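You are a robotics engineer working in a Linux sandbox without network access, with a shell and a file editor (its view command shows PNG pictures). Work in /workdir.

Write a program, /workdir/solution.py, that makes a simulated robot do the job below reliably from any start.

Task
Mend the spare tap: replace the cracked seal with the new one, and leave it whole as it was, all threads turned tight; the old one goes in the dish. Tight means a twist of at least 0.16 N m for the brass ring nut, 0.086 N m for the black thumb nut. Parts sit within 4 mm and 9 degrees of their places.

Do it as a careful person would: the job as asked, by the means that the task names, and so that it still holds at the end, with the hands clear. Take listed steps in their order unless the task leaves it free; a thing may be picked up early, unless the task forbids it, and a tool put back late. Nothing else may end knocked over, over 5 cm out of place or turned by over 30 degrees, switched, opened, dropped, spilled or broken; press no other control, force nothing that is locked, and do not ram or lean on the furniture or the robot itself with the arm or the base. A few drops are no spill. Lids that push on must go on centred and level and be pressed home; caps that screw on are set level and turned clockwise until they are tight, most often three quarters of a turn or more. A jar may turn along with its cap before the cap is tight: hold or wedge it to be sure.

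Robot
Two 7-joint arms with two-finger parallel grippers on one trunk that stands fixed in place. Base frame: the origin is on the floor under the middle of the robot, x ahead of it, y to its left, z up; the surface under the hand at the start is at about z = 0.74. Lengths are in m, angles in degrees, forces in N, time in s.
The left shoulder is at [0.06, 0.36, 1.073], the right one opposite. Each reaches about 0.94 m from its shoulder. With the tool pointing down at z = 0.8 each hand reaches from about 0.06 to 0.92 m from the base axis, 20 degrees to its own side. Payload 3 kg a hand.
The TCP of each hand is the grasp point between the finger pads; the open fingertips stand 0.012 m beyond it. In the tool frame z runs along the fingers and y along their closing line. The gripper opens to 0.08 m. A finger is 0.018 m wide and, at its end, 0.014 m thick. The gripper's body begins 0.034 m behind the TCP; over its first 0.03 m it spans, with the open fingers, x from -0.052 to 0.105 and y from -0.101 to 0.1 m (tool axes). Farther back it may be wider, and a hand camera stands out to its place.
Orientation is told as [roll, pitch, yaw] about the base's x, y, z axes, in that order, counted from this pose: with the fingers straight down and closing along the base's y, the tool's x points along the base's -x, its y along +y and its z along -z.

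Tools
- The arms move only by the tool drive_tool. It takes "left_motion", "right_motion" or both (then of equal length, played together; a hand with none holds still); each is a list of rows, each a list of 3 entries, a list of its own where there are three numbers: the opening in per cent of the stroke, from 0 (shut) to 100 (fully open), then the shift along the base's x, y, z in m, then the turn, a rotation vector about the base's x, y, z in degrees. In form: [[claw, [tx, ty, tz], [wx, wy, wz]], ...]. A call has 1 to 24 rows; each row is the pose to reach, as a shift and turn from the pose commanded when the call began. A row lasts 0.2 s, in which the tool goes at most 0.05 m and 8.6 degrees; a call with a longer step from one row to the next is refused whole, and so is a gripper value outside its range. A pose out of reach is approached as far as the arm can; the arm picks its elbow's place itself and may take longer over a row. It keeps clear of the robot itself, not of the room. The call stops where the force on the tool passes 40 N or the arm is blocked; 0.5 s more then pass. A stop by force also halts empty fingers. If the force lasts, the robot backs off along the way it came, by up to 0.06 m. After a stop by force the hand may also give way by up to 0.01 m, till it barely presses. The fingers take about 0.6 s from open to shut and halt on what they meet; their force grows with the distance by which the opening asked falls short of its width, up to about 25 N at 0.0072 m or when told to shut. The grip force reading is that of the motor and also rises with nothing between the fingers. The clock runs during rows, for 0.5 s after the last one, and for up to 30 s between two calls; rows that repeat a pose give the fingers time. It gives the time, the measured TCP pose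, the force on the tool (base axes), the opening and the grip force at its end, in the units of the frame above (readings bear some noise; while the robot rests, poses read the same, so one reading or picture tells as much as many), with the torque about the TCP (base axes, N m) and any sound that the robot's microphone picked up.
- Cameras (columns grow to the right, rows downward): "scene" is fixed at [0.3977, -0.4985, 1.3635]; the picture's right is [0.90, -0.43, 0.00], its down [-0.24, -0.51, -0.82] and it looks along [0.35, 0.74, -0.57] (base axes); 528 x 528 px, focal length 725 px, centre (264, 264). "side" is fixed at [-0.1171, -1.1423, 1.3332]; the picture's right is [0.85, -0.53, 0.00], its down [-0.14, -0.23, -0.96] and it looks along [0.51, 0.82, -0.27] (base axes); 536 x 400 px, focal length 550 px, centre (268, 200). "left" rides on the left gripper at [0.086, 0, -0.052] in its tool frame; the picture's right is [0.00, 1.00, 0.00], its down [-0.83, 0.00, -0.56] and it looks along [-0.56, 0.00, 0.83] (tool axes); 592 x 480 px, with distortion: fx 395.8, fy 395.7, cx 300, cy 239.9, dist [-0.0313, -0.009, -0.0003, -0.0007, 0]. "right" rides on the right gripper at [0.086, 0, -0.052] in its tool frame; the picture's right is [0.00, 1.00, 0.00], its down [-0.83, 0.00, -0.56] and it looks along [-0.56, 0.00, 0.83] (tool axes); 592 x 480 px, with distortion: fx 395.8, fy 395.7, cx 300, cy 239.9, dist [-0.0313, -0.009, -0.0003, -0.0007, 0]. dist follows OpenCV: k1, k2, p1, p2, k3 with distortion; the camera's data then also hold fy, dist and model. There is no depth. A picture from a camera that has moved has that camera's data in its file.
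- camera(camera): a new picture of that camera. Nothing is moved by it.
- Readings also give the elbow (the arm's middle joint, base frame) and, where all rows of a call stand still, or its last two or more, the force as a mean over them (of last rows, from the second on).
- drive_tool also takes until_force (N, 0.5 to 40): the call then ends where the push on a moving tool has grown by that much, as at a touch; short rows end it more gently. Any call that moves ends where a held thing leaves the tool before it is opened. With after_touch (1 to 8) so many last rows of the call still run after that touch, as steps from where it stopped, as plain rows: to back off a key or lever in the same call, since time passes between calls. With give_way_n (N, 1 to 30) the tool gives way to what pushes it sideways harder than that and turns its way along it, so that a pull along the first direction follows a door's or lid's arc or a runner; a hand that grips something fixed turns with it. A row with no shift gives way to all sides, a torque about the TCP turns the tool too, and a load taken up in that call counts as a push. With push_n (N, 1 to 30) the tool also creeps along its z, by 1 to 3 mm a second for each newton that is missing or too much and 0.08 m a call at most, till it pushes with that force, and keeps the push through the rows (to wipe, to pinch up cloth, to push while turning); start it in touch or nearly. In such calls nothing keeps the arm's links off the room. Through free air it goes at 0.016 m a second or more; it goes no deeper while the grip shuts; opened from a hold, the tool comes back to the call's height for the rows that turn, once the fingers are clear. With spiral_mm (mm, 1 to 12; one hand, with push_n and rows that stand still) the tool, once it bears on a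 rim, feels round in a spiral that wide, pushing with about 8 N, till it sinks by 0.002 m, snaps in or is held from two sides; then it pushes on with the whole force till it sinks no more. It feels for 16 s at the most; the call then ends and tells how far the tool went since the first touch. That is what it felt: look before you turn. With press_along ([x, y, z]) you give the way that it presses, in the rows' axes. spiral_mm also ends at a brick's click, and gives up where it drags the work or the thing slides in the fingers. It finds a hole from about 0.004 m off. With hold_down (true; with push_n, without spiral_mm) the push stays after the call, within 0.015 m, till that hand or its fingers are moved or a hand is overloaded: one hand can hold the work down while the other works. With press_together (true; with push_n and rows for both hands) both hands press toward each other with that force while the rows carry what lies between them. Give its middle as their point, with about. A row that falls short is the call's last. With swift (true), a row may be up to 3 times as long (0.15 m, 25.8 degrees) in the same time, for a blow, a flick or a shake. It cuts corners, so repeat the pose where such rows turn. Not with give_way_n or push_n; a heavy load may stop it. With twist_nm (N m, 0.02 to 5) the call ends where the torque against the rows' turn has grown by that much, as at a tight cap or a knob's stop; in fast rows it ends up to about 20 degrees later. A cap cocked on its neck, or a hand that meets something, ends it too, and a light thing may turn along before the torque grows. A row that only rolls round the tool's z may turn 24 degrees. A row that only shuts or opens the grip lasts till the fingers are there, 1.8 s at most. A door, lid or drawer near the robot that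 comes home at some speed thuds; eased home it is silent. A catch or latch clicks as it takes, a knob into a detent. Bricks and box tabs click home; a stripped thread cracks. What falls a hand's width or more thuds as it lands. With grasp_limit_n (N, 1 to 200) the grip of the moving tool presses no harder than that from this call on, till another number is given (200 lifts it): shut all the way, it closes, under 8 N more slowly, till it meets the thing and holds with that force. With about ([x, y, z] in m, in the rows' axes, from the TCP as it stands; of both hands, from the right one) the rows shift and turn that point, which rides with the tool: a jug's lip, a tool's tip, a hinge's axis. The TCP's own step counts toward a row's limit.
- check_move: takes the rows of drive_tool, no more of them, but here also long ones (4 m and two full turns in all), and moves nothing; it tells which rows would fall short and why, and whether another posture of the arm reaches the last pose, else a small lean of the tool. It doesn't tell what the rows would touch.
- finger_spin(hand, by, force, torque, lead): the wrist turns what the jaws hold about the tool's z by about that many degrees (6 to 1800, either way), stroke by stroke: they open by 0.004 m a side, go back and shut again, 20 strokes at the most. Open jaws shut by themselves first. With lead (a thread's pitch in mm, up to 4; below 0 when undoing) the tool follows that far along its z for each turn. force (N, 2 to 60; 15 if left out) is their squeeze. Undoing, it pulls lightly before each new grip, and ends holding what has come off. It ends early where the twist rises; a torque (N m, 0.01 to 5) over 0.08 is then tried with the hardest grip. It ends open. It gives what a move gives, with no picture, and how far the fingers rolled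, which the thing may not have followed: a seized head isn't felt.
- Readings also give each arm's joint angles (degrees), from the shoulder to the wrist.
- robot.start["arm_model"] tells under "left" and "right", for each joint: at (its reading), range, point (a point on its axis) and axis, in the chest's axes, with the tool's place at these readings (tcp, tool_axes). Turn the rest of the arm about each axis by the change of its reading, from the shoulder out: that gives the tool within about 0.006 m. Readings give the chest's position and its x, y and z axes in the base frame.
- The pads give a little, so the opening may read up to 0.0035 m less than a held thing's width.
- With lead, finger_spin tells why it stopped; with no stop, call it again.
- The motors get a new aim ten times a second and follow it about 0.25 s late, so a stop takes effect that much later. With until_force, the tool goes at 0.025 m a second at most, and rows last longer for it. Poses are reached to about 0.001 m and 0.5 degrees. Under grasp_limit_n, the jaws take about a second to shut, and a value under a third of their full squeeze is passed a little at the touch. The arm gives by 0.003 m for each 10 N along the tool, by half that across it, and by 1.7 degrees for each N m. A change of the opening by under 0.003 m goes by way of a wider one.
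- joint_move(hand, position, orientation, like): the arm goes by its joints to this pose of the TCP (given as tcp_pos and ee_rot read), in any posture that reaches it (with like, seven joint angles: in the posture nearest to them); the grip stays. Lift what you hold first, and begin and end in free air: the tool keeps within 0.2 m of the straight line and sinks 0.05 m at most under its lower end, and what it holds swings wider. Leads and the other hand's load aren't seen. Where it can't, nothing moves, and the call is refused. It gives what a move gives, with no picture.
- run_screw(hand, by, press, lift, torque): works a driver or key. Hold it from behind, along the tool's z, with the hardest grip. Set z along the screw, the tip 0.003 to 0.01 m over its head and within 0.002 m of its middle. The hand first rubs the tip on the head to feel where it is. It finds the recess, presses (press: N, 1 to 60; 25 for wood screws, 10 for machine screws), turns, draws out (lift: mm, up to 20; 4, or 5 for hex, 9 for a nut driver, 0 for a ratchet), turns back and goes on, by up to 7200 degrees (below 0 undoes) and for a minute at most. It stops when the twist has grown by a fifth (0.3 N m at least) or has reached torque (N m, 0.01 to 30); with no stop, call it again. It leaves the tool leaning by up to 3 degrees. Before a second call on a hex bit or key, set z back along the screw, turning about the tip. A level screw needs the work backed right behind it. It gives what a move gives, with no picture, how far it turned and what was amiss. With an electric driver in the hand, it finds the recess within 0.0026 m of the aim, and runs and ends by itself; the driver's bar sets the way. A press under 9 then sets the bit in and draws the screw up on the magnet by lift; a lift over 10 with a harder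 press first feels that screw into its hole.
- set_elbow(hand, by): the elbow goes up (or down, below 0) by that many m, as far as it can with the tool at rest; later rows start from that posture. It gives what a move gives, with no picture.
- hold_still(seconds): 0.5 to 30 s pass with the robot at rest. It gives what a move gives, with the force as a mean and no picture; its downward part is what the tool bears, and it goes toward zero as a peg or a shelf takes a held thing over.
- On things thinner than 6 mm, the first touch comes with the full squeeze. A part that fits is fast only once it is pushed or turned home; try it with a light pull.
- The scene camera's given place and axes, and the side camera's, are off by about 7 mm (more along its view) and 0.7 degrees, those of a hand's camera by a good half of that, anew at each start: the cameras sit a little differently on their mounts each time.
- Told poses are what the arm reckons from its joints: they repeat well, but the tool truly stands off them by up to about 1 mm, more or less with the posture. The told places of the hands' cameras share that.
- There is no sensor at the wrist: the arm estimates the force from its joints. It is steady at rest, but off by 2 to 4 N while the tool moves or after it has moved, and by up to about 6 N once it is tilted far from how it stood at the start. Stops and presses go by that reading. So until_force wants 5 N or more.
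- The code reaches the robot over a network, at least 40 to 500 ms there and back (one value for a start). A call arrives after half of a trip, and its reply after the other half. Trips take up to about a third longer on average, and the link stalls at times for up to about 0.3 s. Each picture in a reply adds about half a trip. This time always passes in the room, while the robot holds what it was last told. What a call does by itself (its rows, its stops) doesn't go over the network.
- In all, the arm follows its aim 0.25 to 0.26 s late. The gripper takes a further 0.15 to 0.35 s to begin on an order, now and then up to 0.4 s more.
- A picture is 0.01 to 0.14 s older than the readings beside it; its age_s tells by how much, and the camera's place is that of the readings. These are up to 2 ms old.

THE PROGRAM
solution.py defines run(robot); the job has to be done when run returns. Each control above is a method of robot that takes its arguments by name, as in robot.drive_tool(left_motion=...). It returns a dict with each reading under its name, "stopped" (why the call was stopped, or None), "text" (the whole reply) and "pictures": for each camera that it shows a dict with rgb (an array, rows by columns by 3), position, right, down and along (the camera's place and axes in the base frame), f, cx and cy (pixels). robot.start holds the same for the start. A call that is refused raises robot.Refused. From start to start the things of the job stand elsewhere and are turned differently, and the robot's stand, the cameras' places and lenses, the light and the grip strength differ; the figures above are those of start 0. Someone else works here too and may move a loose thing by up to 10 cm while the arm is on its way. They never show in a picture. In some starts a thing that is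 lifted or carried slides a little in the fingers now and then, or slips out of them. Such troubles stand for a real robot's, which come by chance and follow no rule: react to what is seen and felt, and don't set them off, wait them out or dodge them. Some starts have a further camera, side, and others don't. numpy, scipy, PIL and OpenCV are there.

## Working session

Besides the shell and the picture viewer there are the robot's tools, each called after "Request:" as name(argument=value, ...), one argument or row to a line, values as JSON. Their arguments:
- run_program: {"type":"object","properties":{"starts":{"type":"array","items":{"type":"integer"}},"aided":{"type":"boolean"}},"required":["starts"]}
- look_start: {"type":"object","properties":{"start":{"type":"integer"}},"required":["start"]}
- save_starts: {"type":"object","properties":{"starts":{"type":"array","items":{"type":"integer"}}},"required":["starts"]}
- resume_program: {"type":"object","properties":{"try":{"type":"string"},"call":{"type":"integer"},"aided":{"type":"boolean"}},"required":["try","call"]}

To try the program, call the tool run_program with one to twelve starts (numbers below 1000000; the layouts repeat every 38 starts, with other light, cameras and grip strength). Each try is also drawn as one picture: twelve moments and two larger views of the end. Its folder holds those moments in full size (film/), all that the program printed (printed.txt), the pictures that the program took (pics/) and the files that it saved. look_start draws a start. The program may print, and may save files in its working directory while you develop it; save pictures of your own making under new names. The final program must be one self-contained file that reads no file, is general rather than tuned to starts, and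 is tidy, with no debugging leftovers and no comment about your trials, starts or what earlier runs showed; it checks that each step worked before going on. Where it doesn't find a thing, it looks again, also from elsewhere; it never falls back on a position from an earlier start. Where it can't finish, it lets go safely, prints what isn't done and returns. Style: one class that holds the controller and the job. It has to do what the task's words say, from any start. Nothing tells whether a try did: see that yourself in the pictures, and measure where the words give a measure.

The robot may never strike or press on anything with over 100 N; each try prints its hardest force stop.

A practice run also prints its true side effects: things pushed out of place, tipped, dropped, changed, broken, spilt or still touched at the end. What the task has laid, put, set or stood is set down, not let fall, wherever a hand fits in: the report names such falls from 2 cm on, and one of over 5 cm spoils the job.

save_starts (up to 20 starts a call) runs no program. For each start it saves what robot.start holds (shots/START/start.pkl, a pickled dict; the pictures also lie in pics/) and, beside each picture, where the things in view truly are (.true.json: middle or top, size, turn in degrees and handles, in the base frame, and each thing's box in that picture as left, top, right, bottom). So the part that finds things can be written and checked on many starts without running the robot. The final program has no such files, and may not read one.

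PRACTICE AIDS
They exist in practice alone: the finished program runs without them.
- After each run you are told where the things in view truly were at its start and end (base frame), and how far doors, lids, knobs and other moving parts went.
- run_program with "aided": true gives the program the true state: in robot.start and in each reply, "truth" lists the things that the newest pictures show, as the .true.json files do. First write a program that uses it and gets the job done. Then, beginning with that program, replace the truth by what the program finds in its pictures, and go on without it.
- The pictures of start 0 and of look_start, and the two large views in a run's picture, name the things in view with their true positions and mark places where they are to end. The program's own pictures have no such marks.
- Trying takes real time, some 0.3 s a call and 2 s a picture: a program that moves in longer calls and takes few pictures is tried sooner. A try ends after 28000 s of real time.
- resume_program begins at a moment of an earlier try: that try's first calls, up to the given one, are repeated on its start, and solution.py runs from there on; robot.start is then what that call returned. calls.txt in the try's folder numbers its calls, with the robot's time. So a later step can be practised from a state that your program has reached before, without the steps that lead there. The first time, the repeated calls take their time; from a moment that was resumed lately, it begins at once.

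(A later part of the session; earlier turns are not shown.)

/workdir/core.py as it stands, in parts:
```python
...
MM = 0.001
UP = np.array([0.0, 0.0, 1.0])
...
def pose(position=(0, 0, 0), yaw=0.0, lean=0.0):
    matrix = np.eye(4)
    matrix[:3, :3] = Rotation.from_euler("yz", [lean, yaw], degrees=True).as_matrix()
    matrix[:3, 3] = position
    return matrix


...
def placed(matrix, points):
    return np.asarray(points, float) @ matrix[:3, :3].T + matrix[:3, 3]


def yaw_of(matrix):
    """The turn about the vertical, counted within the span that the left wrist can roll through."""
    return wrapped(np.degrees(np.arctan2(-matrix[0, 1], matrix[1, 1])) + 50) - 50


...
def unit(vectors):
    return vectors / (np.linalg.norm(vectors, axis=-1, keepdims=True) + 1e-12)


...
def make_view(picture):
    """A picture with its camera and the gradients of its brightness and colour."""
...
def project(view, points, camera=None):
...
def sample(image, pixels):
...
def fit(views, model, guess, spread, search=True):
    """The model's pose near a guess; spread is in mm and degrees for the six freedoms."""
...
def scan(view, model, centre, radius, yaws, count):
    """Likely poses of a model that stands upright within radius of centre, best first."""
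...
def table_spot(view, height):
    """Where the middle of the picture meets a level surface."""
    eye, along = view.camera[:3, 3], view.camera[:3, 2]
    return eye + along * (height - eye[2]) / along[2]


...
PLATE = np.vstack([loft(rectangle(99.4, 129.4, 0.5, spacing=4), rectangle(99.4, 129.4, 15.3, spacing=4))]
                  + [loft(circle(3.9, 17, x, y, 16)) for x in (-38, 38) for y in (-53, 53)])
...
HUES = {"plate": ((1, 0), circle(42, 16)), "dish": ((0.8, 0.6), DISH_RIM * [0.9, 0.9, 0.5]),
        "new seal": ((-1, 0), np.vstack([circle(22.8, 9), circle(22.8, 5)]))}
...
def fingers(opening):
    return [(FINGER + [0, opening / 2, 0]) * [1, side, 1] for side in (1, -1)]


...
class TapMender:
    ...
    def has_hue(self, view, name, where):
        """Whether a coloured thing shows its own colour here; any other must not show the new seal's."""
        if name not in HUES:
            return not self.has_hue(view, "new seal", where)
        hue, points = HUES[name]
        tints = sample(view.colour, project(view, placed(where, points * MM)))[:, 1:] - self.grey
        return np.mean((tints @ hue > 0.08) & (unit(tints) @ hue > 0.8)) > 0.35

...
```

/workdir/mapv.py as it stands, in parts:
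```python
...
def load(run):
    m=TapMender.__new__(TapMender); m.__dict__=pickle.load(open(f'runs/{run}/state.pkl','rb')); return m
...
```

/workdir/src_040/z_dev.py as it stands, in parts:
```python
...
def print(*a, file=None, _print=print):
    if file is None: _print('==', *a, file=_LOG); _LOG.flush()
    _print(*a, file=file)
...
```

Request:
run_program(
  starts=[304,306,307,308,310,311,314,315,316,317,318,319],
  aided=false,
)

```text
start 304: the program ran to its end; ended at 1397 s after 310 calls; force stops 0; side effects: none; picture: runs/040_start304/film.png
truly, at the start (base frame, m): new seal middle [0.781, -0.02, 0.744], turned -22.0 degrees; swivel spout middle [0.759, 0.063, 0.814], turned -125.0 degrees; chrome handle middle [0.761, 0.115, 0.858], turned -90.0 degrees; brass ring nut middle [0.795, 0.115, 0.832], turned -90.0 degrees; chrome dome middle [0.795, 0.115, 0.845], turned -90.0 degrees; black thumb nut middle [0.795, 0.115, 0.871], turned -90.0 degrees; cracked seal middle [0.795, 0.115, 0.775], turned -90.0 degrees; dish inside top [0.776, 0.256, 0.744], turned -88.0 degrees; short siphon middle [0.76, -0.17, 0.827], turned -90.0 degrees; air valve middle [0.64, -0.19, 0.756], turned -90.0 degrees; wooden valve holder middle [0.64, -0.19, 0.748], turned -90.0 degrees; wooden siphon holder middle [0.76, -0.17, 0.77], turned -90.0 degrees; pump chamber middle [0.725, -0.27, 0.764], turned -90.0 degrees; neck gasket middle [0.635, -0.285, 0.747], turned -90.0 degrees; small pump flask middle [0.76, -0.423, 0.817], turned -90.0 degrees; flask leaflet middle [0.957, -0.245, 0.883], turned -90.0 degrees
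truly, at the end (base frame, m): new seal middle [0.795, 0.115, 0.776], turned -81.0 degrees; swivel spout middle [0.758, 0.063, 0.813], turned -126.0 degrees; chrome handle middle [0.761, 0.115, 0.858], turned -91.0 degrees; brass ring nut middle [0.795, 0.115, 0.832], turned 30.0 degrees; chrome dome middle [0.795, 0.115, 0.845], turned -90.0 degrees; black thumb nut middle [0.795, 0.115, 0.871], turned -8.0 degrees; cracked seal middle [0.774, 0.254, 0.748], turned -90.0 degrees; dish inside top [0.776, 0.256, 0.744], turned -88.0 degrees; flask spout middle [0.616, -0.405, 0.751], turned -170.0 degrees; dish middle [0.776, 0.256, 0.751], turned -88.0 degrees; neck gasket middle [0.635, -0.285, 0.747], turned -90.0 degrees; small pump flask middle [0.76, -0.423, 0.817], turned -90.0 degrees
find the tap
plan where to lay the parts
take off the thumb nut
take off the handle
take off the dome
take off the ring nut
take off the spout
clear round the tap
take off the old seal
put the old seal in the dish
fit the new seal
fit the spout
fit the ring nut
fit the dome
fit the handle
fit the thumb nut
see that the old seal is still in the dish
The tap is mended.

start 306: the program ran to its end; ended at 1278 s after 310 calls; force stops 0; side effects: none; picture: runs/040_start306/film.png
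truly, at the start (base frame, m): new seal middle [0.693, 0.024, 0.744], turned -62.0 degrees; swivel spout middle [0.759, 0.063, 0.814], turned -125.0 degrees; chrome handle middle [0.761, 0.115, 0.858], turned -90.0 degrees; brass ring nut middle [0.795, 0.115, 0.832], turned -90.0 degrees; chrome dome middle [0.795, 0.115, 0.845], turned -90.0 degrees; black thumb nut middle [0.795, 0.115, 0.871], turned -90.0 degrees; cracked seal middle [0.795, 0.115, 0.775], turned -90.0 degrees; dish inside top [0.705, 0.222, 0.744], turned -119.0 degrees; short siphon middle [0.76, -0.17, 0.827], turned -90.0 degrees; air valve middle [0.64, -0.19, 0.756], turned -90.0 degrees; door lever middle [0.489, 0.772, 1.021], turned to -0.0 degrees (shut 0.0, open 40.0); wooden valve holder middle [0.64, -0.19, 0.748], turned -90.0 degrees; dish middle [0.705, 0.222, 0.751], turned -119.0 degrees; wooden siphon holder middle [0.76, -0.17, 0.77], turned -90.0 degrees
truly, at the end (base frame, m): new seal middle [0.795, 0.115, 0.776], turned -75.0 degrees; swivel spout middle [0.758, 0.063, 0.813], turned -125.0 degrees; chrome handle middle [0.761, 0.115, 0.858], turned -91.0 degrees; brass ring nut middle [0.795, 0.115, 0.832], turned 29.0 degrees; chrome dome middle [0.795, 0.115, 0.845], turned -96.0 degrees; black thumb nut middle [0.795, 0.115, 0.871], turned -26.0 degrees; cracked seal middle [0.703, 0.222, 0.748], turned -119.0 degrees; dish inside top [0.705, 0.222, 0.744], turned -119.0 degrees; dish middle [0.705, 0.222, 0.751], turned -119.0 degrees; flask spout middle [0.616, -0.405, 0.751], turned -170.0 degrees; neck gasket middle [0.635, -0.285, 0.747], turned -90.0 degrees; small pump flask middle [0.76, -0.423, 0.817], turned -90.0 degrees
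truly, parts that move: door lever turns from 0 (shut) to 40 (open) degrees: -0 at the start, -0 to -0 on the way, -0 at the end
find the tap
plan where to lay the parts
take off the thumb nut
take off the handle
take off the dome
take off the ring nut
take off the spout
clear round the tap
take off the old seal
put the old seal in the dish
fit the new seal
fit the spout
fit the ring nut
fit the dome
fit the handle
fit the thumb nut
see that the old seal is still in the dish
The tap is mended.

start 307: the program ran to its end; ended at 1315 s after 310 calls; force stops 0; side effects: none; picture: runs/040_start307/film.png
truly, at the start (base frame, m): new seal middle [0.716, -0.037, 0.744], turned 103.0 degrees; swivel spout middle [0.759, 0.063, 0.814], turned -125.0 degrees; chrome handle middle [0.761, 0.115, 0.858], turned -90.0 degrees; brass ring nut middle [0.795, 0.115, 0.832], turned -90.0 degrees; chrome dome middle [0.795, 0.115, 0.845], turned -90.0 degrees; black thumb nut middle [0.795, 0.115, 0.871], turned -90.0 degrees; cracked seal middle [0.795, 0.115, 0.775], turned -90.0 degrees; dish inside top [0.741, 0.275, 0.744], turned -109.0 degrees; short siphon middle [0.76, -0.17, 0.827], turned -90.0 degrees; air valve middle [0.64, -0.19, 0.756], turned -90.0 degrees; wooden valve holder middle [0.64, -0.19, 0.748], turned -90.0 degrees; neck gasket middle [0.635, -0.285, 0.747], turned -90.0 degrees; pump chamber middle [0.725, -0.27, 0.764], turned -90.0 degrees; wooden siphon holder middle [0.76, -0.17, 0.77], turned -90.0 degrees; small pump flask middle [0.76, -0.423, 0.817], turned -90.0 degrees; flask spout middle [0.616, -0.405, 0.751], turned -170.0 degrees
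truly, at the end (base frame, m): new seal middle [0.795, 0.115, 0.776], turned 166.0 degrees; swivel spout middle [0.757, 0.064, 0.813], turned -126.0 degrees; chrome handle middle [0.761, 0.115, 0.858], turned -91.0 degrees; brass ring nut middle [0.795, 0.115, 0.832], turned 29.0 degrees; chrome dome middle [0.795, 0.115, 0.845], turned -90.0 degrees; black thumb nut middle [0.795, 0.115, 0.871], turned -13.0 degrees; cracked seal middle [0.738, 0.274, 0.748], turned -108.0 degrees; dish inside top [0.741, 0.275, 0.744], turned -109.0 degrees; dish middle [0.741, 0.275, 0.751], turned -109.0 degrees; flask spout middle [0.616, -0.405, 0.751], turned -170.0 degrees; neck gasket middle [0.635, -0.285, 0.747], turned -90.0 degrees; small pump flask middle [0.76, -0.423, 0.817], turned -90.0 degrees
truly, parts that move: door lever turns from 0 (shut) to 40 (open) degrees: -0 at the start, -0 to -0 on the way, -0 at the end
find the tap
plan where to lay the parts
take off the thumb nut
take off the handle
take off the dome
take off the ring nut
take off the spout
clear round the tap
take off the old seal
put the old seal in the dish
fit the new seal
fit the spout
fit the ring nut
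fit the dome
fit the handle
fit the thumb nut
see that the old seal is still in the dish
The tap is mended.

start 308: the program ran to its end; ended at 1241 s after 297 calls; force stops 0; side effects: none; picture: runs/040_start308/film.png
truly, at the start (base frame, m): new seal middle [0.677, 0.325, 0.744], turned 15.0 degrees; swivel spout middle [0.759, 0.113, 0.814], turned -125.0 degrees; chrome handle middle [0.761, 0.165, 0.858], turned -90.0 degrees; brass ring nut middle [0.795, 0.165, 0.832], turned -90.0 degrees; chrome dome middle [0.795, 0.165, 0.845], turned -90.0 degrees; black thumb nut middle [0.795, 0.165, 0.871], turned -90.0 degrees; cracked seal middle [0.795, 0.165, 0.775], turned -90.0 degrees; dish inside top [0.796, 0.308, 0.744], turned -88.0 degrees; short siphon middle [0.76, -0.12, 0.827], turned -90.0 degrees; air valve middle [0.64, -0.14, 0.756], turned -90.0 degrees; wooden valve holder middle [0.64, -0.14, 0.748], turned -90.0 degrees; wooden siphon holder middle [0.76, -0.12, 0.77], turned -90.0 degrees; pump chamber middle [0.725, -0.22, 0.764], turned -90.0 degrees; neck gasket middle [0.635, -0.235, 0.747], turned -90.0 degrees; flask leaflet middle [0.957, -0.195, 0.883], turned -90.0 degrees
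truly, at the end (base frame, m): new seal middle [0.795, 0.165, 0.776], turned 15.0 degrees; swivel spout middle [0.758, 0.114, 0.813], turned -126.0 degrees; chrome handle middle [0.761, 0.165, 0.858], turned -90.0 degrees; brass ring nut middle [0.795, 0.165, 0.832], turned 29.0 degrees; chrome dome middle [0.795, 0.165, 0.845], turned -90.0 degrees; black thumb nut middle [0.795, 0.165, 0.871], turned -14.0 degrees; cracked seal middle [0.795, 0.308, 0.748], turned -91.0 degrees; dish inside top [0.797, 0.31, 0.744], turned -88.0 degrees; flask spout middle [0.616, -0.355, 0.751], turned -170.0 degrees; dish middle [0.797, 0.31, 0.751], turned -88.0 degrees; red plunger middle [0.645, -0.56, 0.752], turned -90.0 degrees; small pump flask middle [0.76, -0.373, 0.817], turned -90.0 degrees; pump bellows middle [0.71, -0.48, 0.76], turned -90.0 degrees
find the tap
plan where to lay the parts
take off the thumb nut
take off the handle
take off the dome
take off the ring nut
take off the spout
clear round the tap
take off the old seal
put the old seal in the dish
fit the new seal
fit the spout
fit the ring nut
fit the dome
fit the handle
fit the thumb nut
see that the old seal is still in the dish
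The tap is mended.

start 310: the program ran to its end; ended at 1267 s after 311 calls; force stops 0; side effects: none; picture: runs/040_start310/film.png
truly, at the start (base frame, m): new seal middle [0.672, 0.124, 0.744], turned 2.0 degrees; swivel spout middle [0.759, 0.063, 0.814], turned -125.0 degrees; chrome handle middle [0.761, 0.115, 0.858], turned -90.0 degrees; brass ring nut middle [0.795, 0.115, 0.832], turned -90.0 degrees; chrome dome middle [0.795, 0.115, 0.845], turned -90.0 degrees; black thumb nut middle [0.795, 0.115, 0.871], turned -90.0 degrees; cracked seal middle [0.795, 0.115, 0.775], turned -90.0 degrees; dish inside top [0.692, 0.253, 0.744], turned -74.0 degrees; door lever middle [0.489, 0.772, 1.021], turned to -0.0 degrees (shut 0.0, open 40.0); air valve middle [0.64, -0.19, 0.756], turned -90.0 degrees; short siphon middle [0.76, -0.17, 0.827], turned -90.0 degrees; wooden valve holder middle [0.64, -0.19, 0.748], turned -90.0 degrees
truly, at the end (base frame, m): new seal middle [0.795, 0.115, 0.776], turned -39.0 degrees; swivel spout middle [0.758, 0.063, 0.813], turned -126.0 degrees; chrome handle middle [0.761, 0.115, 0.858], turned -91.0 degrees; brass ring nut middle [0.795, 0.115, 0.832], turned 30.0 degrees; chrome dome middle [0.795, 0.115, 0.845], turned -79.0 degrees; black thumb nut middle [0.795, 0.115, 0.871], turned -22.0 degrees; cracked seal middle [0.695, 0.255, 0.748], turned 107.0 degrees; dish inside top [0.692, 0.253, 0.744], turned -74.0 degrees; dish middle [0.692, 0.253, 0.751], turned -74.0 degrees; flask spout middle [0.616, -0.405, 0.751], turned -170.0 degrees; neck gasket middle [0.635, -0.285, 0.747], turned -90.0 degrees; small pump flask middle [0.76, -0.424, 0.817], turned -90.0 degrees
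truly, parts that move: door lever turns from 0 (shut) to 40 (open) degrees: -0 at the start, -0 to -0 on the way, -0 at the end
find the tap
plan where to lay the parts
take off the thumb nut
take off the handle
take off the dome
take off the ring nut
take off the spout
clear round the tap
take off the old seal
put the old seal in the dish
fit the new seal
fit the spout
fit the ring nut
fit the dome
fit the handle
fit the thumb nut
see that the old seal is still in the dish
The tap is mended.

start 311: the program ran to its end; ended at 1397 s after 329 calls; force stops 0; side effects: none; picture: runs/040_start311/film.png
truly, at the start (base frame, m): new seal middle [0.75, -0.009, 0.744], turned 17.0 degrees; swivel spout middle [0.759, 0.063, 0.814], turned -125.0 degrees; chrome handle middle [0.761, 0.115, 0.858], turned -90.0 degrees; brass ring nut middle [0.795, 0.115, 0.832], turned -90.0 degrees; chrome dome middle [0.795, 0.115, 0.845], turned -90.0 degrees; black thumb nut middle [0.795, 0.115, 0.871], turned -90.0 degrees; cracked seal middle [0.795, 0.115, 0.775], turned -90.0 degrees; dish inside top [0.748, 0.287, 0.744], turned -91.0 degrees; short siphon middle [0.76, -0.17, 0.827], turned -90.0 degrees; air valve middle [0.64, -0.19, 0.756], turned -90.0 degrees; wooden valve holder middle [0.64, -0.19, 0.748], turned -90.0 degrees; wooden siphon holder middle [0.76, -0.17, 0.77], turned -90.0 degrees; pump chamber middle [0.725, -0.27, 0.764], turned -90.0 degrees; neck gasket middle [0.635, -0.285, 0.747], turned -90.0 degrees; small pump flask middle [0.76, -0.423, 0.817], turned -90.0 degrees; flask leaflet middle [0.957, -0.245, 0.883], turned -90.0 degrees
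truly, at the end (base frame, m): new seal middle [0.795, 0.115, 0.776], turned -28.0 degrees; swivel spout middle [0.759, 0.063, 0.813], turned -125.0 degrees; chrome handle middle [0.761, 0.115, 0.858], turned -91.0 degrees; brass ring nut middle [0.795, 0.115, 0.832], turned -152.0 degrees; chrome dome middle [0.795, 0.115, 0.845], turned -90.0 degrees; black thumb nut middle [0.795, 0.115, 0.871], turned -20.0 degrees; cracked seal middle [0.744, 0.285, 0.748], turned -88.0 degrees; dish inside top [0.748, 0.287, 0.744], turned -91.0 degrees; dish middle [0.748, 0.287, 0.751], turned -91.0 degrees; flask spout middle [0.616, -0.405, 0.751], turned -170.0 degrees; neck gasket middle [0.635, -0.285, 0.747], turned -90.0 degrees; small pump flask middle [0.76, -0.423, 0.817], turned -90.0 degrees
find the tap
plan where to lay the parts
take off the thumb nut
take off the handle
take off the dome
take off the ring nut
take off the spout
clear round the tap
take off the old seal
put the old seal in the dish
fit the new seal
fit the spout
fit the ring nut
fit the dome
fit the handle
fit the thumb nut
see that the old seal is still in the dish
The tap is mended.

start 314: the program ran to its end; ended at 1320 s after 319 calls; force stops 0; side effects: none; picture: runs/040_start314/film.png
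truly, at the start (base frame, m): new seal middle [0.67, 0.089, 0.744], turned -116.0 degrees; swivel spout middle [0.759, 0.063, 0.814], turned -125.0 degrees; chrome handle middle [0.761, 0.115, 0.858], turned -90.0 degrees; brass ring nut middle [0.795, 0.115, 0.832], turned -90.0 degrees; chrome dome middle [0.795, 0.115, 0.845], turned -90.0 degrees; black thumb nut middle [0.795, 0.115, 0.871], turned -90.0 degrees; cracked seal middle [0.795, 0.115, 0.775], turned -90.0 degrees; dish inside top [0.73, 0.264, 0.744], turned -108.0 degrees; short siphon middle [0.76, -0.17, 0.827], turned -90.0 degrees; air valve middle [0.64, -0.19, 0.756], turned -90.0 degrees; wooden valve holder middle [0.64, -0.19, 0.748], turned -90.0 degrees; wooden siphon holder middle [0.76, -0.17, 0.77], turned -90.0 degrees; pump chamber middle [0.725, -0.27, 0.764], turned -90.0 degrees; neck gasket middle [0.635, -0.285, 0.747], turned -90.0 degrees; door lever middle [0.489, 0.772, 1.021], turned to -0.0 degrees (shut 0.0, open 40.0); small pump flask middle [0.76, -0.423, 0.817], turned -90.0 degrees
truly, at the end (base frame, m): new seal middle [0.795, 0.115, 0.776], turned -118.0 degrees; swivel spout middle [0.758, 0.064, 0.813], turned -126.0 degrees; chrome handle middle [0.761, 0.115, 0.858], turned -90.0 degrees; brass ring nut middle [0.795, 0.115, 0.832], turned -152.0 degrees; chrome dome middle [0.795, 0.115, 0.845], turned -90.0 degrees; black thumb nut middle [0.795, 0.115, 0.871], turned -41.0 degrees; cracked seal middle [0.731, 0.264, 0.748], turned 70.0 degrees; dish inside top [0.73, 0.264, 0.744], turned -108.0 degrees; dish middle [0.73, 0.264, 0.751], turned -108.0 degrees; flask spout middle [0.616, -0.405, 0.751], turned -170.0 degrees; neck gasket middle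 [0.635, -0.285, 0.747], turned -90.0 degrees; small pump flask middle [0.76, -0.423, 0.817], turned -90.0 degrees
truly, parts that move: door lever turns from 0 (shut) to 40 (open) degrees: -0 at the start, -0 to -0 on the way, -0 at the end
find the tap
plan where to lay the parts
take off the thumb nut
take off the handle
take off the dome
take off the ring nut
take off the spout
clear round the tap
take off the old seal
put the old seal in the dish
fit the new seal
fit the spout
fit the ring nut
fit the dome
fit the handle
fit the thumb nut
see that the old seal is still in the dish
The tap is mended.

start 315: the program ran to its end; ended at 1341 s after 311 calls; force stops 0; side effects: none; picture: runs/040_start315/film.png
truly, at the start (base frame, m): new seal middle [0.641, 0.005, 0.744], turned 87.0 degrees; swivel spout middle [0.759, 0.063, 0.814], turned -125.0 degrees; chrome handle middle [0.761, 0.115, 0.858], turned -90.0 degrees; brass ring nut middle [0.795, 0.115, 0.832], turned -90.0 degrees; chrome dome middle [0.795, 0.115, 0.845], turned -90.0 degrees; black thumb nut middle [0.795, 0.115, 0.871], turned -90.0 degrees; cracked seal middle [0.795, 0.115, 0.775], turned -90.0 degrees; dish inside top [0.664, 0.128, 0.744], turned 163.0 degrees; short siphon middle [0.76, -0.17, 0.827], turned -90.0 degrees; air valve middle [0.64, -0.19, 0.756], turned -90.0 degrees; wooden valve holder middle [0.64, -0.19, 0.748], turned -90.0 degrees; neck gasket middle [0.635, -0.285, 0.747], turned -90.0 degrees; dish middle [0.664, 0.128, 0.751], turned 163.0 degrees; pump chamber middle [0.725, -0.27, 0.764], turned -90.0 degrees; wooden siphon holder middle [0.76, -0.17, 0.77], turned -90.0 degrees; flask spout middle [0.616, -0.405,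 0.751], turned -170.0 degrees
truly, at the end (base frame, m): new seal middle [0.795, 0.114, 0.776], turned -39.0 degrees; swivel spout middle [0.758, 0.063, 0.813], turned -126.0 degrees; chrome handle middle [0.761, 0.115, 0.858], turned -90.0 degrees; brass ring nut middle [0.795, 0.115, 0.832], turned 30.0 degrees; chrome dome middle [0.795, 0.115, 0.845], turned -96.0 degrees; black thumb nut middle [0.795, 0.115, 0.871], turned -19.0 degrees; cracked seal middle [0.665, 0.125, 0.748], turned -28.0 degrees; dish inside top [0.665, 0.128, 0.744], turned 163.0 degrees; dish middle [0.665, 0.128, 0.751], turned 163.0 degrees; flask spout middle [0.616, -0.405, 0.751], turned -170.0 degrees; neck gasket middle [0.635, -0.285, 0.747], turned -90.0 degrees; small pump flask middle [0.76, -0.424, 0.817], turned -90.0 degrees
truly, parts that move: door lever turns from 0 (shut) to 40 (open) degrees: -0 at the start, -0 to -0 on the way, -0 at the end
find the tap
plan where to lay the parts
take off the thumb nut
take off the handle
take off the dome
take off the ring nut
take off the spout
clear round the tap
take off the old seal
put the old seal in the dish
fit the new seal
fit the spout
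fit the ring nut
fit the dome
fit the handle
fit the thumb nut
see that the old seal is still in the dish
The tap is mended.

start 316: the program ran to its end; ended at 1067 s after 275 calls; force stops 0; side effects: none; picture: runs/040_start316/film.png
truly, at the start (base frame, m): new seal middle [0.648, 0.192, 0.744], turned 140.0 degrees; swivel spout middle [0.759, 0.163, 0.814], turned -125.0 degrees; chrome handle middle [0.761, 0.215, 0.858], turned -90.0 degrees; brass ring nut middle [0.795, 0.215, 0.832], turned -90.0 degrees; chrome dome middle [0.795, 0.215, 0.845], turned -90.0 degrees; black thumb nut middle [0.795, 0.215, 0.871], turned -90.0 degrees; cracked seal middle [0.795, 0.215, 0.775], turned -90.0 degrees; dish inside top [0.688, 0.368, 0.744], turned -72.0 degrees; short siphon middle [0.76, -0.07, 0.827], turned -90.0 degrees; air valve middle [0.64, -0.09, 0.756], turned -90.0 degrees; wooden valve holder middle [0.64, -0.09, 0.748], turned -90.0 degrees; neck gasket middle [0.635, -0.185, 0.747], turned -90.0 degrees; pump chamber middle [0.725, -0.17, 0.764], turned -90.0 degrees; door lever middle [0.489, 0.872, 1.021], turned to -0.0 degrees (shut 0.0, open 40.0); flask spout middle [0.616, -0.305, 0.751], turned -170.0 degrees; wooden siphon holder middle [0.76, -0.07, 0.77], turned -90.0 degrees
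truly, at the end (base frame, m): new seal middle [0.795, 0.214, 0.776], turned -151.0 degrees; swivel spout middle [0.758, 0.163, 0.813], turned -126.0 degrees; chrome handle middle [0.638, 0.059, 0.746], turned -170.0 degrees; brass ring nut middle [0.795, 0.215, 0.832], turned -150.0 degrees; chrome dome middle [0.855, 0.43, 0.746], turned -67.0 degrees; black thumb nut middle [0.795, 0.375, 0.747], turned -35.0 degrees; cracked seal middle [0.689, 0.371, 0.748], turned 111.0 degrees; dish inside top [0.688, 0.368, 0.744], turned -72.0 degrees; dish middle [0.688, 0.368, 0.751], turned -72.0 degrees; flask spout middle [0.616, -0.305, 0.751], turned -170.0 degrees; red plunger middle [0.645, -0.51, 0.752], turned -90.0 degrees; pump bellows middle [0.71, -0.43, 0.76], turned -90.0 degrees
truly, parts that move: door lever turns from 0 (shut) to 40 (open) degrees: -0 at the start, -0 to -0 on the way, -0 at the end
find the tap
plan where to lay the parts
take off the thumb nut
take off the handle
take off the dome
take off the ring nut
take off the spout
clear round the tap
take off the old seal
put the old seal in the dish
fit the new seal
fit the spout
fit the ring nut
fit the dome
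  the fingers shut at 0 mm, not on the dome
  the fingers shut at 0 mm, not on the dome
  the hand did not get there: out of reach
  there is no room to take hold of the dome
  there is no room to take hold of the dome
  there is no room to take hold of the dome
Not done: fit the dome; fit the handle; fit the thumb nut; see that the old seal is still in the dish

start 317: the program ran to its end; ended at 1322 s after 313 calls; force stops 0; side effects: none; picture: runs/040_start317/film.png
truly, at the start (base frame, m): new seal middle [0.715, -0.054, 0.744], turned 104.0 degrees; swivel spout middle [0.759, 0.063, 0.814], turned -125.0 degrees; chrome handle middle [0.761, 0.115, 0.858], turned -90.0 degrees; brass ring nut middle [0.795, 0.115, 0.832], turned -90.0 degrees; chrome dome middle [0.795, 0.115, 0.845], turned -90.0 degrees; black thumb nut middle [0.795, 0.115, 0.871], turned -90.0 degrees; cracked seal middle [0.795, 0.115, 0.775], turned -90.0 degrees; dish inside top [0.704, 0.265, 0.744], turned -89.0 degrees; short siphon middle [0.76, -0.17, 0.827], turned -90.0 degrees; air valve middle [0.64, -0.19, 0.756], turned -90.0 degrees; wooden valve holder middle [0.64, -0.19, 0.748], turned -90.0 degrees; pump chamber middle [0.725, -0.27, 0.764], turned -90.0 degrees; neck gasket middle [0.635, -0.285, 0.747], turned -90.0 degrees; wooden siphon holder middle [0.76, -0.17, 0.77], turned -90.0 degrees; small pump flask middle [0.76, -0.423, 0.817], turned -90.0 degrees; flask spout middle [0.616, -0.405, 0.751], turned -170.0 degrees
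truly, at the end (base frame, m): new seal middle [0.795, 0.115, 0.776], turned 165.0 degrees; swivel spout middle [0.759, 0.063, 0.813], turned -125.0 degrees; chrome handle middle [0.761, 0.115, 0.858], turned -90.0 degrees; brass ring nut middle [0.795, 0.115, 0.832], turned -153.0 degrees; chrome dome middle [0.795, 0.115, 0.845], turned -50.0 degrees; black thumb nut middle [0.795, 0.115, 0.871], turned -14.0 degrees; cracked seal middle [0.703, 0.264, 0.748], turned -90.0 degrees; dish inside top [0.704, 0.265, 0.744], turned -89.0 degrees; dish middle [0.704, 0.265, 0.751], turned -89.0 degrees; flask spout middle [0.616, -0.405, 0.751], turned -170.0 degrees; neck gasket middle [0.635, -0.285, 0.747], turned -90.0 degrees; small pump flask middle [0.76, -0.423, 0.817], turned -90.0 degrees
truly, parts that move: door lever turns from 0 (shut) to 40 (open) degrees: -0 at the start, -0 to -0 on the way, -0 at the end
find the tap
plan where to lay the parts
take off the thumb nut
take off the handle
take off the dome
take off the ring nut
take off the spout
clear round the tap
take off the old seal
put the old seal in the dish
fit the new seal
fit the spout
fit the ring nut
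fit the dome
fit the handle
fit the thumb nut
see that the old seal is still in the dish
The tap is mended.

start 318: the program ran to its end; ended at 1351 s after 311 calls; force stops 0; side effects: none; picture: runs/040_start318/film.png
truly, at the start (base frame, m): new seal middle [0.688, 0.029, 0.744], turned 64.0 degrees; swivel spout middle [0.759, 0.063, 0.814], turned -125.0 degrees; chrome handle middle [0.761, 0.115, 0.858], turned -90.0 degrees; brass ring nut middle [0.795, 0.115, 0.832], turned -90.0 degrees; chrome dome middle [0.795, 0.115, 0.845], turned -90.0 degrees; black thumb nut middle [0.795, 0.115, 0.871], turned -90.0 degrees; cracked seal middle [0.795, 0.115, 0.775], turned -90.0 degrees; dish inside top [0.76, 0.304, 0.744], turned -114.0 degrees; short siphon middle [0.76, -0.17, 0.827], turned -90.0 degrees; air valve middle [0.64, -0.19, 0.756], turned -90.0 degrees; wooden valve holder middle [0.64, -0.19, 0.748], turned -90.0 degrees; neck gasket middle [0.635, -0.285, 0.747], turned -90.0 degrees; pump chamber middle [0.725, -0.27, 0.764], turned -90.0 degrees; wooden siphon holder middle [0.76, -0.17, 0.77], turned -90.0 degrees; flask spout middle [0.616, -0.405, 0.751], turned -170.0 degrees; small pump flask middle [0.76, -0.423, 0.817], turned -90.0 degrees
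truly, at the end (base frame, m): new seal middle [0.795, 0.115, 0.776], turned 64.0 degrees; swivel spout middle [0.758, 0.064, 0.813], turned -126.0 degrees; chrome handle middle [0.761, 0.115, 0.858], turned -90.0 degrees; brass ring nut middle [0.795, 0.115, 0.832], turned 29.0 degrees; chrome dome middle [0.795, 0.115, 0.845], turned -96.0 degrees; black thumb nut middle [0.795, 0.115, 0.871], turned -12.0 degrees; cracked seal middle [0.757, 0.304, 0.748], turned -116.0 degrees; dish inside top [0.76, 0.304, 0.744], turned -114.0 degrees; flask spout middle [0.616, -0.405, 0.751], turned -170.0 degrees; dish middle [0.76, 0.304, 0.751], turned -114.0 degrees; neck gasket middle [0.635, -0.285, 0.747], turned -90.0 degrees; small pump flask middle [0.76, -0.423, 0.817], turned -90.0 degrees
truly, parts that move: door lever turns from 0 (shut) to 40 (open) degrees: -0 at the start, -0 to -0 on the way, -0 at the end
find the tap
plan where to lay the parts
take off the thumb nut
take off the handle
take off the dome
take off the ring nut
take off the spout
clear round the tap
take off the old seal
put the old seal in the dish
fit the new seal
fit the spout
fit the ring nut
fit the dome
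fit the handle
fit the thumb nut
see that the old seal is still in the dish
The tap is mended.

start 319: the program ran to its end; ended at 253 s after 141 calls; force stops 0; side effects: none; picture: runs/040_start319/film.png
truly, at the start (base frame, m): new seal middle [0.704, 0.068, 0.744], turned 55.0 degrees; swivel spout middle [0.759, 0.163, 0.814], turned -125.0 degrees; chrome handle middle [0.761, 0.215, 0.858], turned -90.0 degrees; brass ring nut middle [0.795, 0.215, 0.832], turned -90.0 degrees; chrome dome middle [0.795, 0.215, 0.845], turned -90.0 degrees; black thumb nut middle [0.795, 0.215, 0.871], turned -90.0 degrees; cracked seal middle [0.795, 0.215, 0.775], turned -90.0 degrees; dish inside top [0.709, 0.371, 0.744], turned -126.0 degrees; short siphon middle [0.76, -0.07, 0.827], turned -90.0 degrees; air valve middle [0.64, -0.09, 0.756], turned -90.0 degrees; wooden valve holder middle [0.64, -0.09, 0.748], turned -90.0 degrees; dish middle [0.709, 0.371, 0.751], turned -126.0 degrees; neck gasket middle [0.635, -0.185, 0.747], turned -90.0 degrees
truly, at the end (base frame, m): new seal middle [0.704, 0.068, 0.744], turned 55.0 degrees; swivel spout middle [0.759, 0.163, 0.814], turned -125.0 degrees; chrome handle middle [0.761, 0.215, 0.858], turned -90.0 degrees; brass ring nut middle [0.795, 0.215, 0.832], turned -90.0 degrees; chrome dome middle [0.795, 0.215, 0.845], turned -90.0 degrees; black thumb nut middle [0.795, 0.215, 0.871], turned -90.0 degrees; cracked seal middle [0.795, 0.215, 0.775], turned -90.0 degrees; dish inside top [0.709, 0.371, 0.744], turned -126.0 degrees; dish middle [0.709, 0.371, 0.751], turned -126.0 degrees; flask spout middle [0.616, -0.305, 0.751], turned -170.0 degrees; red plunger middle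 [0.645, -0.51, 0.752], turned -90.0 degrees; pump bellows middle [0.71, -0.43, 0.76], turned -90.0 degrees
truly, parts that move: door lever turns from 0 (shut) to 40 (open) degrees: -0 at the start, -0 to -0 on the way, -0 at the end; door turns from 0 (shut) to 100 (open) degrees: 0 at the start, 0 to 0 on the way, 0 at the end
find the tap
  the hand did not get there: out of reach
  the hand did not get there: out of reach
  the top of the tap is not where it was seen
  the top of the tap is not where it was seen
  the hand did not get there: out of reach
  the pictures of the tap do not agree
Not done: find the tap; plan where to lay the parts; take off the thumb nut; take off the handle; take off the dome; take off the ring nut; take off the spout; clear round the tap; take off the old seal; put the old seal in the dish; fit the new seal; fit the spout; fit the ring nut; fit the dome; fit the handle; fit the thumb nut; see that the old seal is still in the dish
```

```bash
cd /workdir; ls runs/040_start319 runs/040_start319/pics | head -60; head -50 runs/040_start319/calls.txt | cut -c1-200
```

```text
runs/040_start319:
calls.txt
film
film.png
pics
printed.txt
solution.py

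runs/040_start319/pics:
000_left.json
000_left.png
000_right.json
000_right.png
000_scene.json
000_scene.png
000_side.json
000_side.png
003_left.json
003_left.png
007_left.json
007_left.png
009_left.json
009_left.png
011_left.json
011_left.png
018_left.json
018_left.png
021_left.json
021_left.png
023_left.json
023_left.png
025_left.json
025_left.png
032_left.json
032_left.png
035_left.json
035_left.png
037_left.json
037_left.png
039_left.json
039_left.png
042_left.json
042_left.png
044_left.json
044_left.png
047_left.json
047_left.png
049_left.json
049_left.png
052_left.json
052_left.png
054_left.json
054_left.png
057_left.json
057_left.png
059_left.json
059_left.png
068_left.json
068_left.png
071_left.json
1 2.8 s drive_tool
2 4.9 s drive_tool
3 5.0 s camera
4 13.0 s drive_tool
5 13.1 s camera
6 15.2 s drive_tool
7 15.3 s camera
8 17.3 s drive_tool
9 17.4 s camera
10 19.0 s drive_tool
11 19.9 s drive_tool
12 20.7 s drive_tool
13 24.3 s drive_tool
14 24.4 s camera
15 32.6 s drive_tool
16 32.7 s camera
17 34.8 s drive_tool
18 34.9 s camera
19 37.0 s drive_tool
20 37.2 s camera
21 39.0 s drive_tool
22 39.8 s drive_tool
23 40.6 s drive_tool
24 44.2 s drive_tool
25 44.3 s camera
26 52.6 s drive_tool
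27 52.8 s camera
28 54.8 s drive_tool
29 55.0 s camera
30 56.9 s drive_tool
31 57.1 s camera
32 58.8 s drive_tool
33 59.0 s camera
34 62.3 s drive_tool
35 62.5 s camera
36 65.0 s drive_tool
37 65.1 s camera
38 68.5 s drive_tool
39 68.6 s camera
40 74.8 s drive_tool
41 74.9 s camera
42 78.2 s drive_tool
43 78.3 s camera
44 81.7 s drive_tool
45 81.8 s camera
46 84.4 s drive_tool
47 84.5 s camera
48 86.8 s drive_tool
49 87.8 s drive_tool
50 90.2 s drive_tool
```

View /workdir/runs/040_start319/film.png

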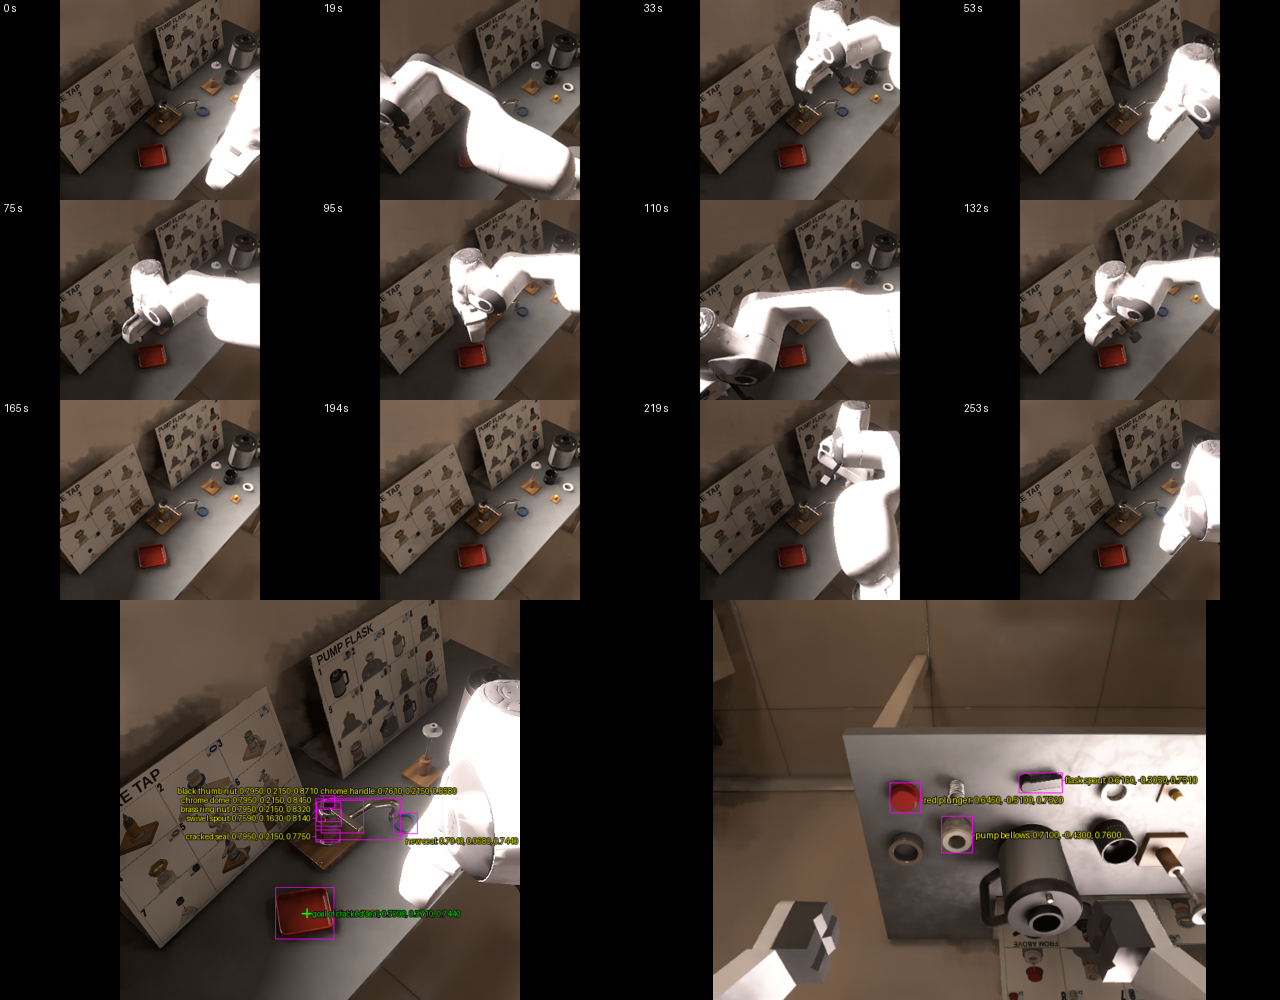

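```bash
cd /workdir && cat runs/040_start319/pics/003_left.json; echo; cat > pv.py <<'E'
import json, cv2, numpy as np, glob
def saved(run,n):
    p=json.load(open(f'/workdir/runs/{run}/pics/{n:03d}_left.json')); p['rgb']=cv2.imread(f'/workdir/runs/{run}/pics/{n:03d}_left.png')[...,::-1].copy(); return p
def nums(run): return [int(f.split('/')[-1][:3]) for f in sorted(glob.glob(f'/workdir/runs/{run}/pics/*_left.png'))]
def sheet(run,ns,cols=3,scale=0.7):
    ims=[cv2.putText(cv2.resize(saved(run,n)['rgb'][...,::-1],None,fx=scale,fy=scale,interpolation=cv2.INTER_AREA),str(n),(5,20),0,0.7,(0,255,255),2) for n in ns]
    ims+=[0*ims[0]]*(-len(ims)%cols)
    cv2.imwrite('/workdir/tmp.png',np.vstack([np.hstack(ims[k:k+cols]) for k in range(0,len(ims),cols)]))
E
python3 -c "
from pv import *
r='040_start319'; print(nums(r)); sheet(r,[3,7,9,11,25,32])
for n in nums(r)[:14]: print(n,np.round(saved(r,n)['position'],3))"
```

```text
{"position": [0.4928, 0.1996, 1.1018], "right": [-0.0008, 1.0, 0.0004], "down": [0.8271, 0.0004, 0.562], "along": [0.562, 0.0008, -0.8272], "f": 395.8, "cx": 300.0, "cy": 239.9, "fy": 395.7, "dist": [-0.0313, -0.009, -0.0003, -0.0007, 0], "model": "radial", "age_s": 0.055}
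[0, 3, 7, 9, 11, 18, 21, 23, 25, 32, 35, 37, 39, 42, 44, 47, 49, 52, 54, 57, 59, 68, 71, 73, 75, 78, 80, 83, 85, 88, 90, 93, 95, 103, 106, 109, 111, 113, 115, 118, 120, 122, 125, 127, 129, 135, 138, 140, 142, 144, 146, 149, 151, 153, 156, 158, 160]
0 [0.349 0.366 1.133]
3 [0.493 0.2   1.102]
7 [0.684 0.194 1.052]
9 [0.664 0.384 1.082]
11 [0.685 0.574 1.052]
18 [0.492 0.201 1.102]
21 [0.654 0.196 1.052]
23 [0.634 0.386 1.082]
25 [0.655 0.576 1.052]
32 [0.493 0.2   1.102]
35 [0.469 0.266 1.052]
37 [0.448 0.456 1.082]
39 [0.468 0.646 1.053]
42 [0.589 0.626 1.042]
```

View /workdir/tmp.png

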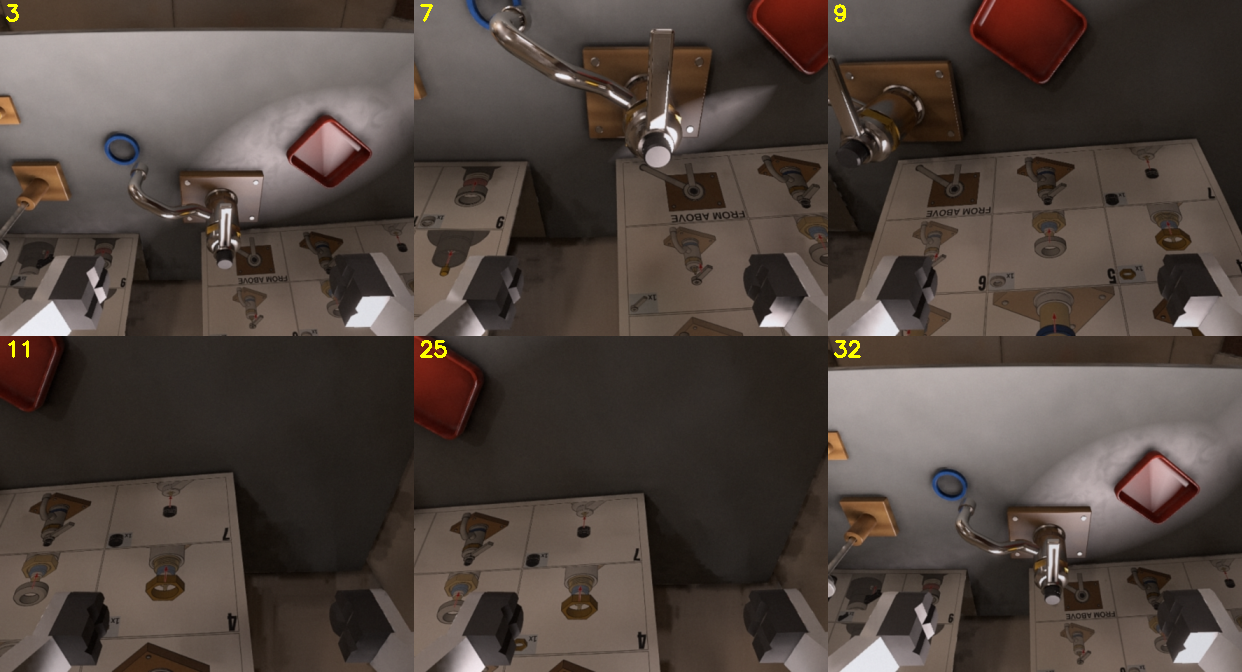

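```bash
cd /workdir && cat > t25.py <<'E'
from pv import *
from core import *
import core, types
def mk(run,n):
    m=TapMender(types.SimpleNamespace(start={'left_tcp_pos':[0.5,0.3,1.0],'left_ee_rot':[0,0,0],'left_grip_width':0.08}))
    p=saved(run,n); v=make_view(p)
    h=pose(np.array(p['position'])+[0.086,0,-0.052])
    for f in fingers(0.08): cv2.fillConvexPoly(v.clear,cv2.convexHull(project(v,placed(h,f)).astype(np.int32)),0)
    v.clear=cv2.erode(v.clear,np.ones((9,9))); m.grey=np.median(v.colour[100:240,150:450,1:],(0,1))
    return m,v
if __name__=='__main__':
  for n in (3,32):
    m,v=mk('040_start319',n); print(n,m.grey)
    for rise in (-0.01,0,0.01):
        for g in scan(v,PLATE,table_spot(v,0.74)+rise*UP,0.25,np.arange(-90,90,3),3):
            w,q=fit([v],PLATE,g,(2,2,5,0,0,2))
            hue,pts=HUES['plate']; t=sample(v.colour,project(v,placed(w,pts*MM)))[:,1:]-m.grey
            print(rise,np.round(w[:3,3]*1e3),round(yaw_of(w)),round(q,2),m.has_hue(v,'plate',w),np.mean((t@hue>0.08)&(unit(t)@hue>0.8)).round(2),np.median(t,0).round(2))
E
python3 t25.py
```

```text
3 [0.03526223 0.00971007]
-0.01 [796. 218. 736.] 0 0.57 False 0.31 [0.06 0.01]
-0.01 [702. 377. 727.] -36 0.19 True 0.75 [0.26 0.11]
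-0.01 [942. 294. 729.] -74 0.33 True 0.71 [ 0.09 -0.  ]
0 [793. 218. 740.] 0 0.66 False 0.31 [0.05 0.01]
0 [924. 296. 742.] -81 0.26 True 0.62 [ 0.08 -0.  ]
0 [725. 365. 740.] 55 0.31 True 0.46 [0.07 0.04]
0.01 [790. 218. 744.] 0 0.63 False 0.31 [0.05 0.01]
0.01 [911. 296. 751.] -84 0.3 True 0.73 [ 0.09 -0.  ]
0.01 [722. 361. 746.] 55 0.3 True 0.48 [0.07 0.04]
32 [0.03508139 0.00968009]
-0.01 [796. 218. 736.] 0 0.55 False 0.29 [0.05 0.01]
-0.01 [703. 378. 726.] -36 0.2 True 0.73 [0.27 0.11]
-0.01 [709. 388. 732.] -32 0.16 True 0.75 [0.28 0.11]
0 [793. 218. 740.] 0 0.65 False 0.29 [0.05 0.01]
0 [923. 296. 742.] -81 0.27 True 0.73 [ 0.09 -0.  ]
0 [726. 366. 739.] 55 0.32 True 0.46 [0.07 0.04]
0.01 [790. 218. 745.] 0 0.61 False 0.29 [0.05 0.01]
0.01 [911. 296. 751.] -83 0.28 True 0.77 [ 0.09 -0.  ]
0.01 [722. 361. 746.] 55 0.3 True 0.46 [0.06 0.04]
```

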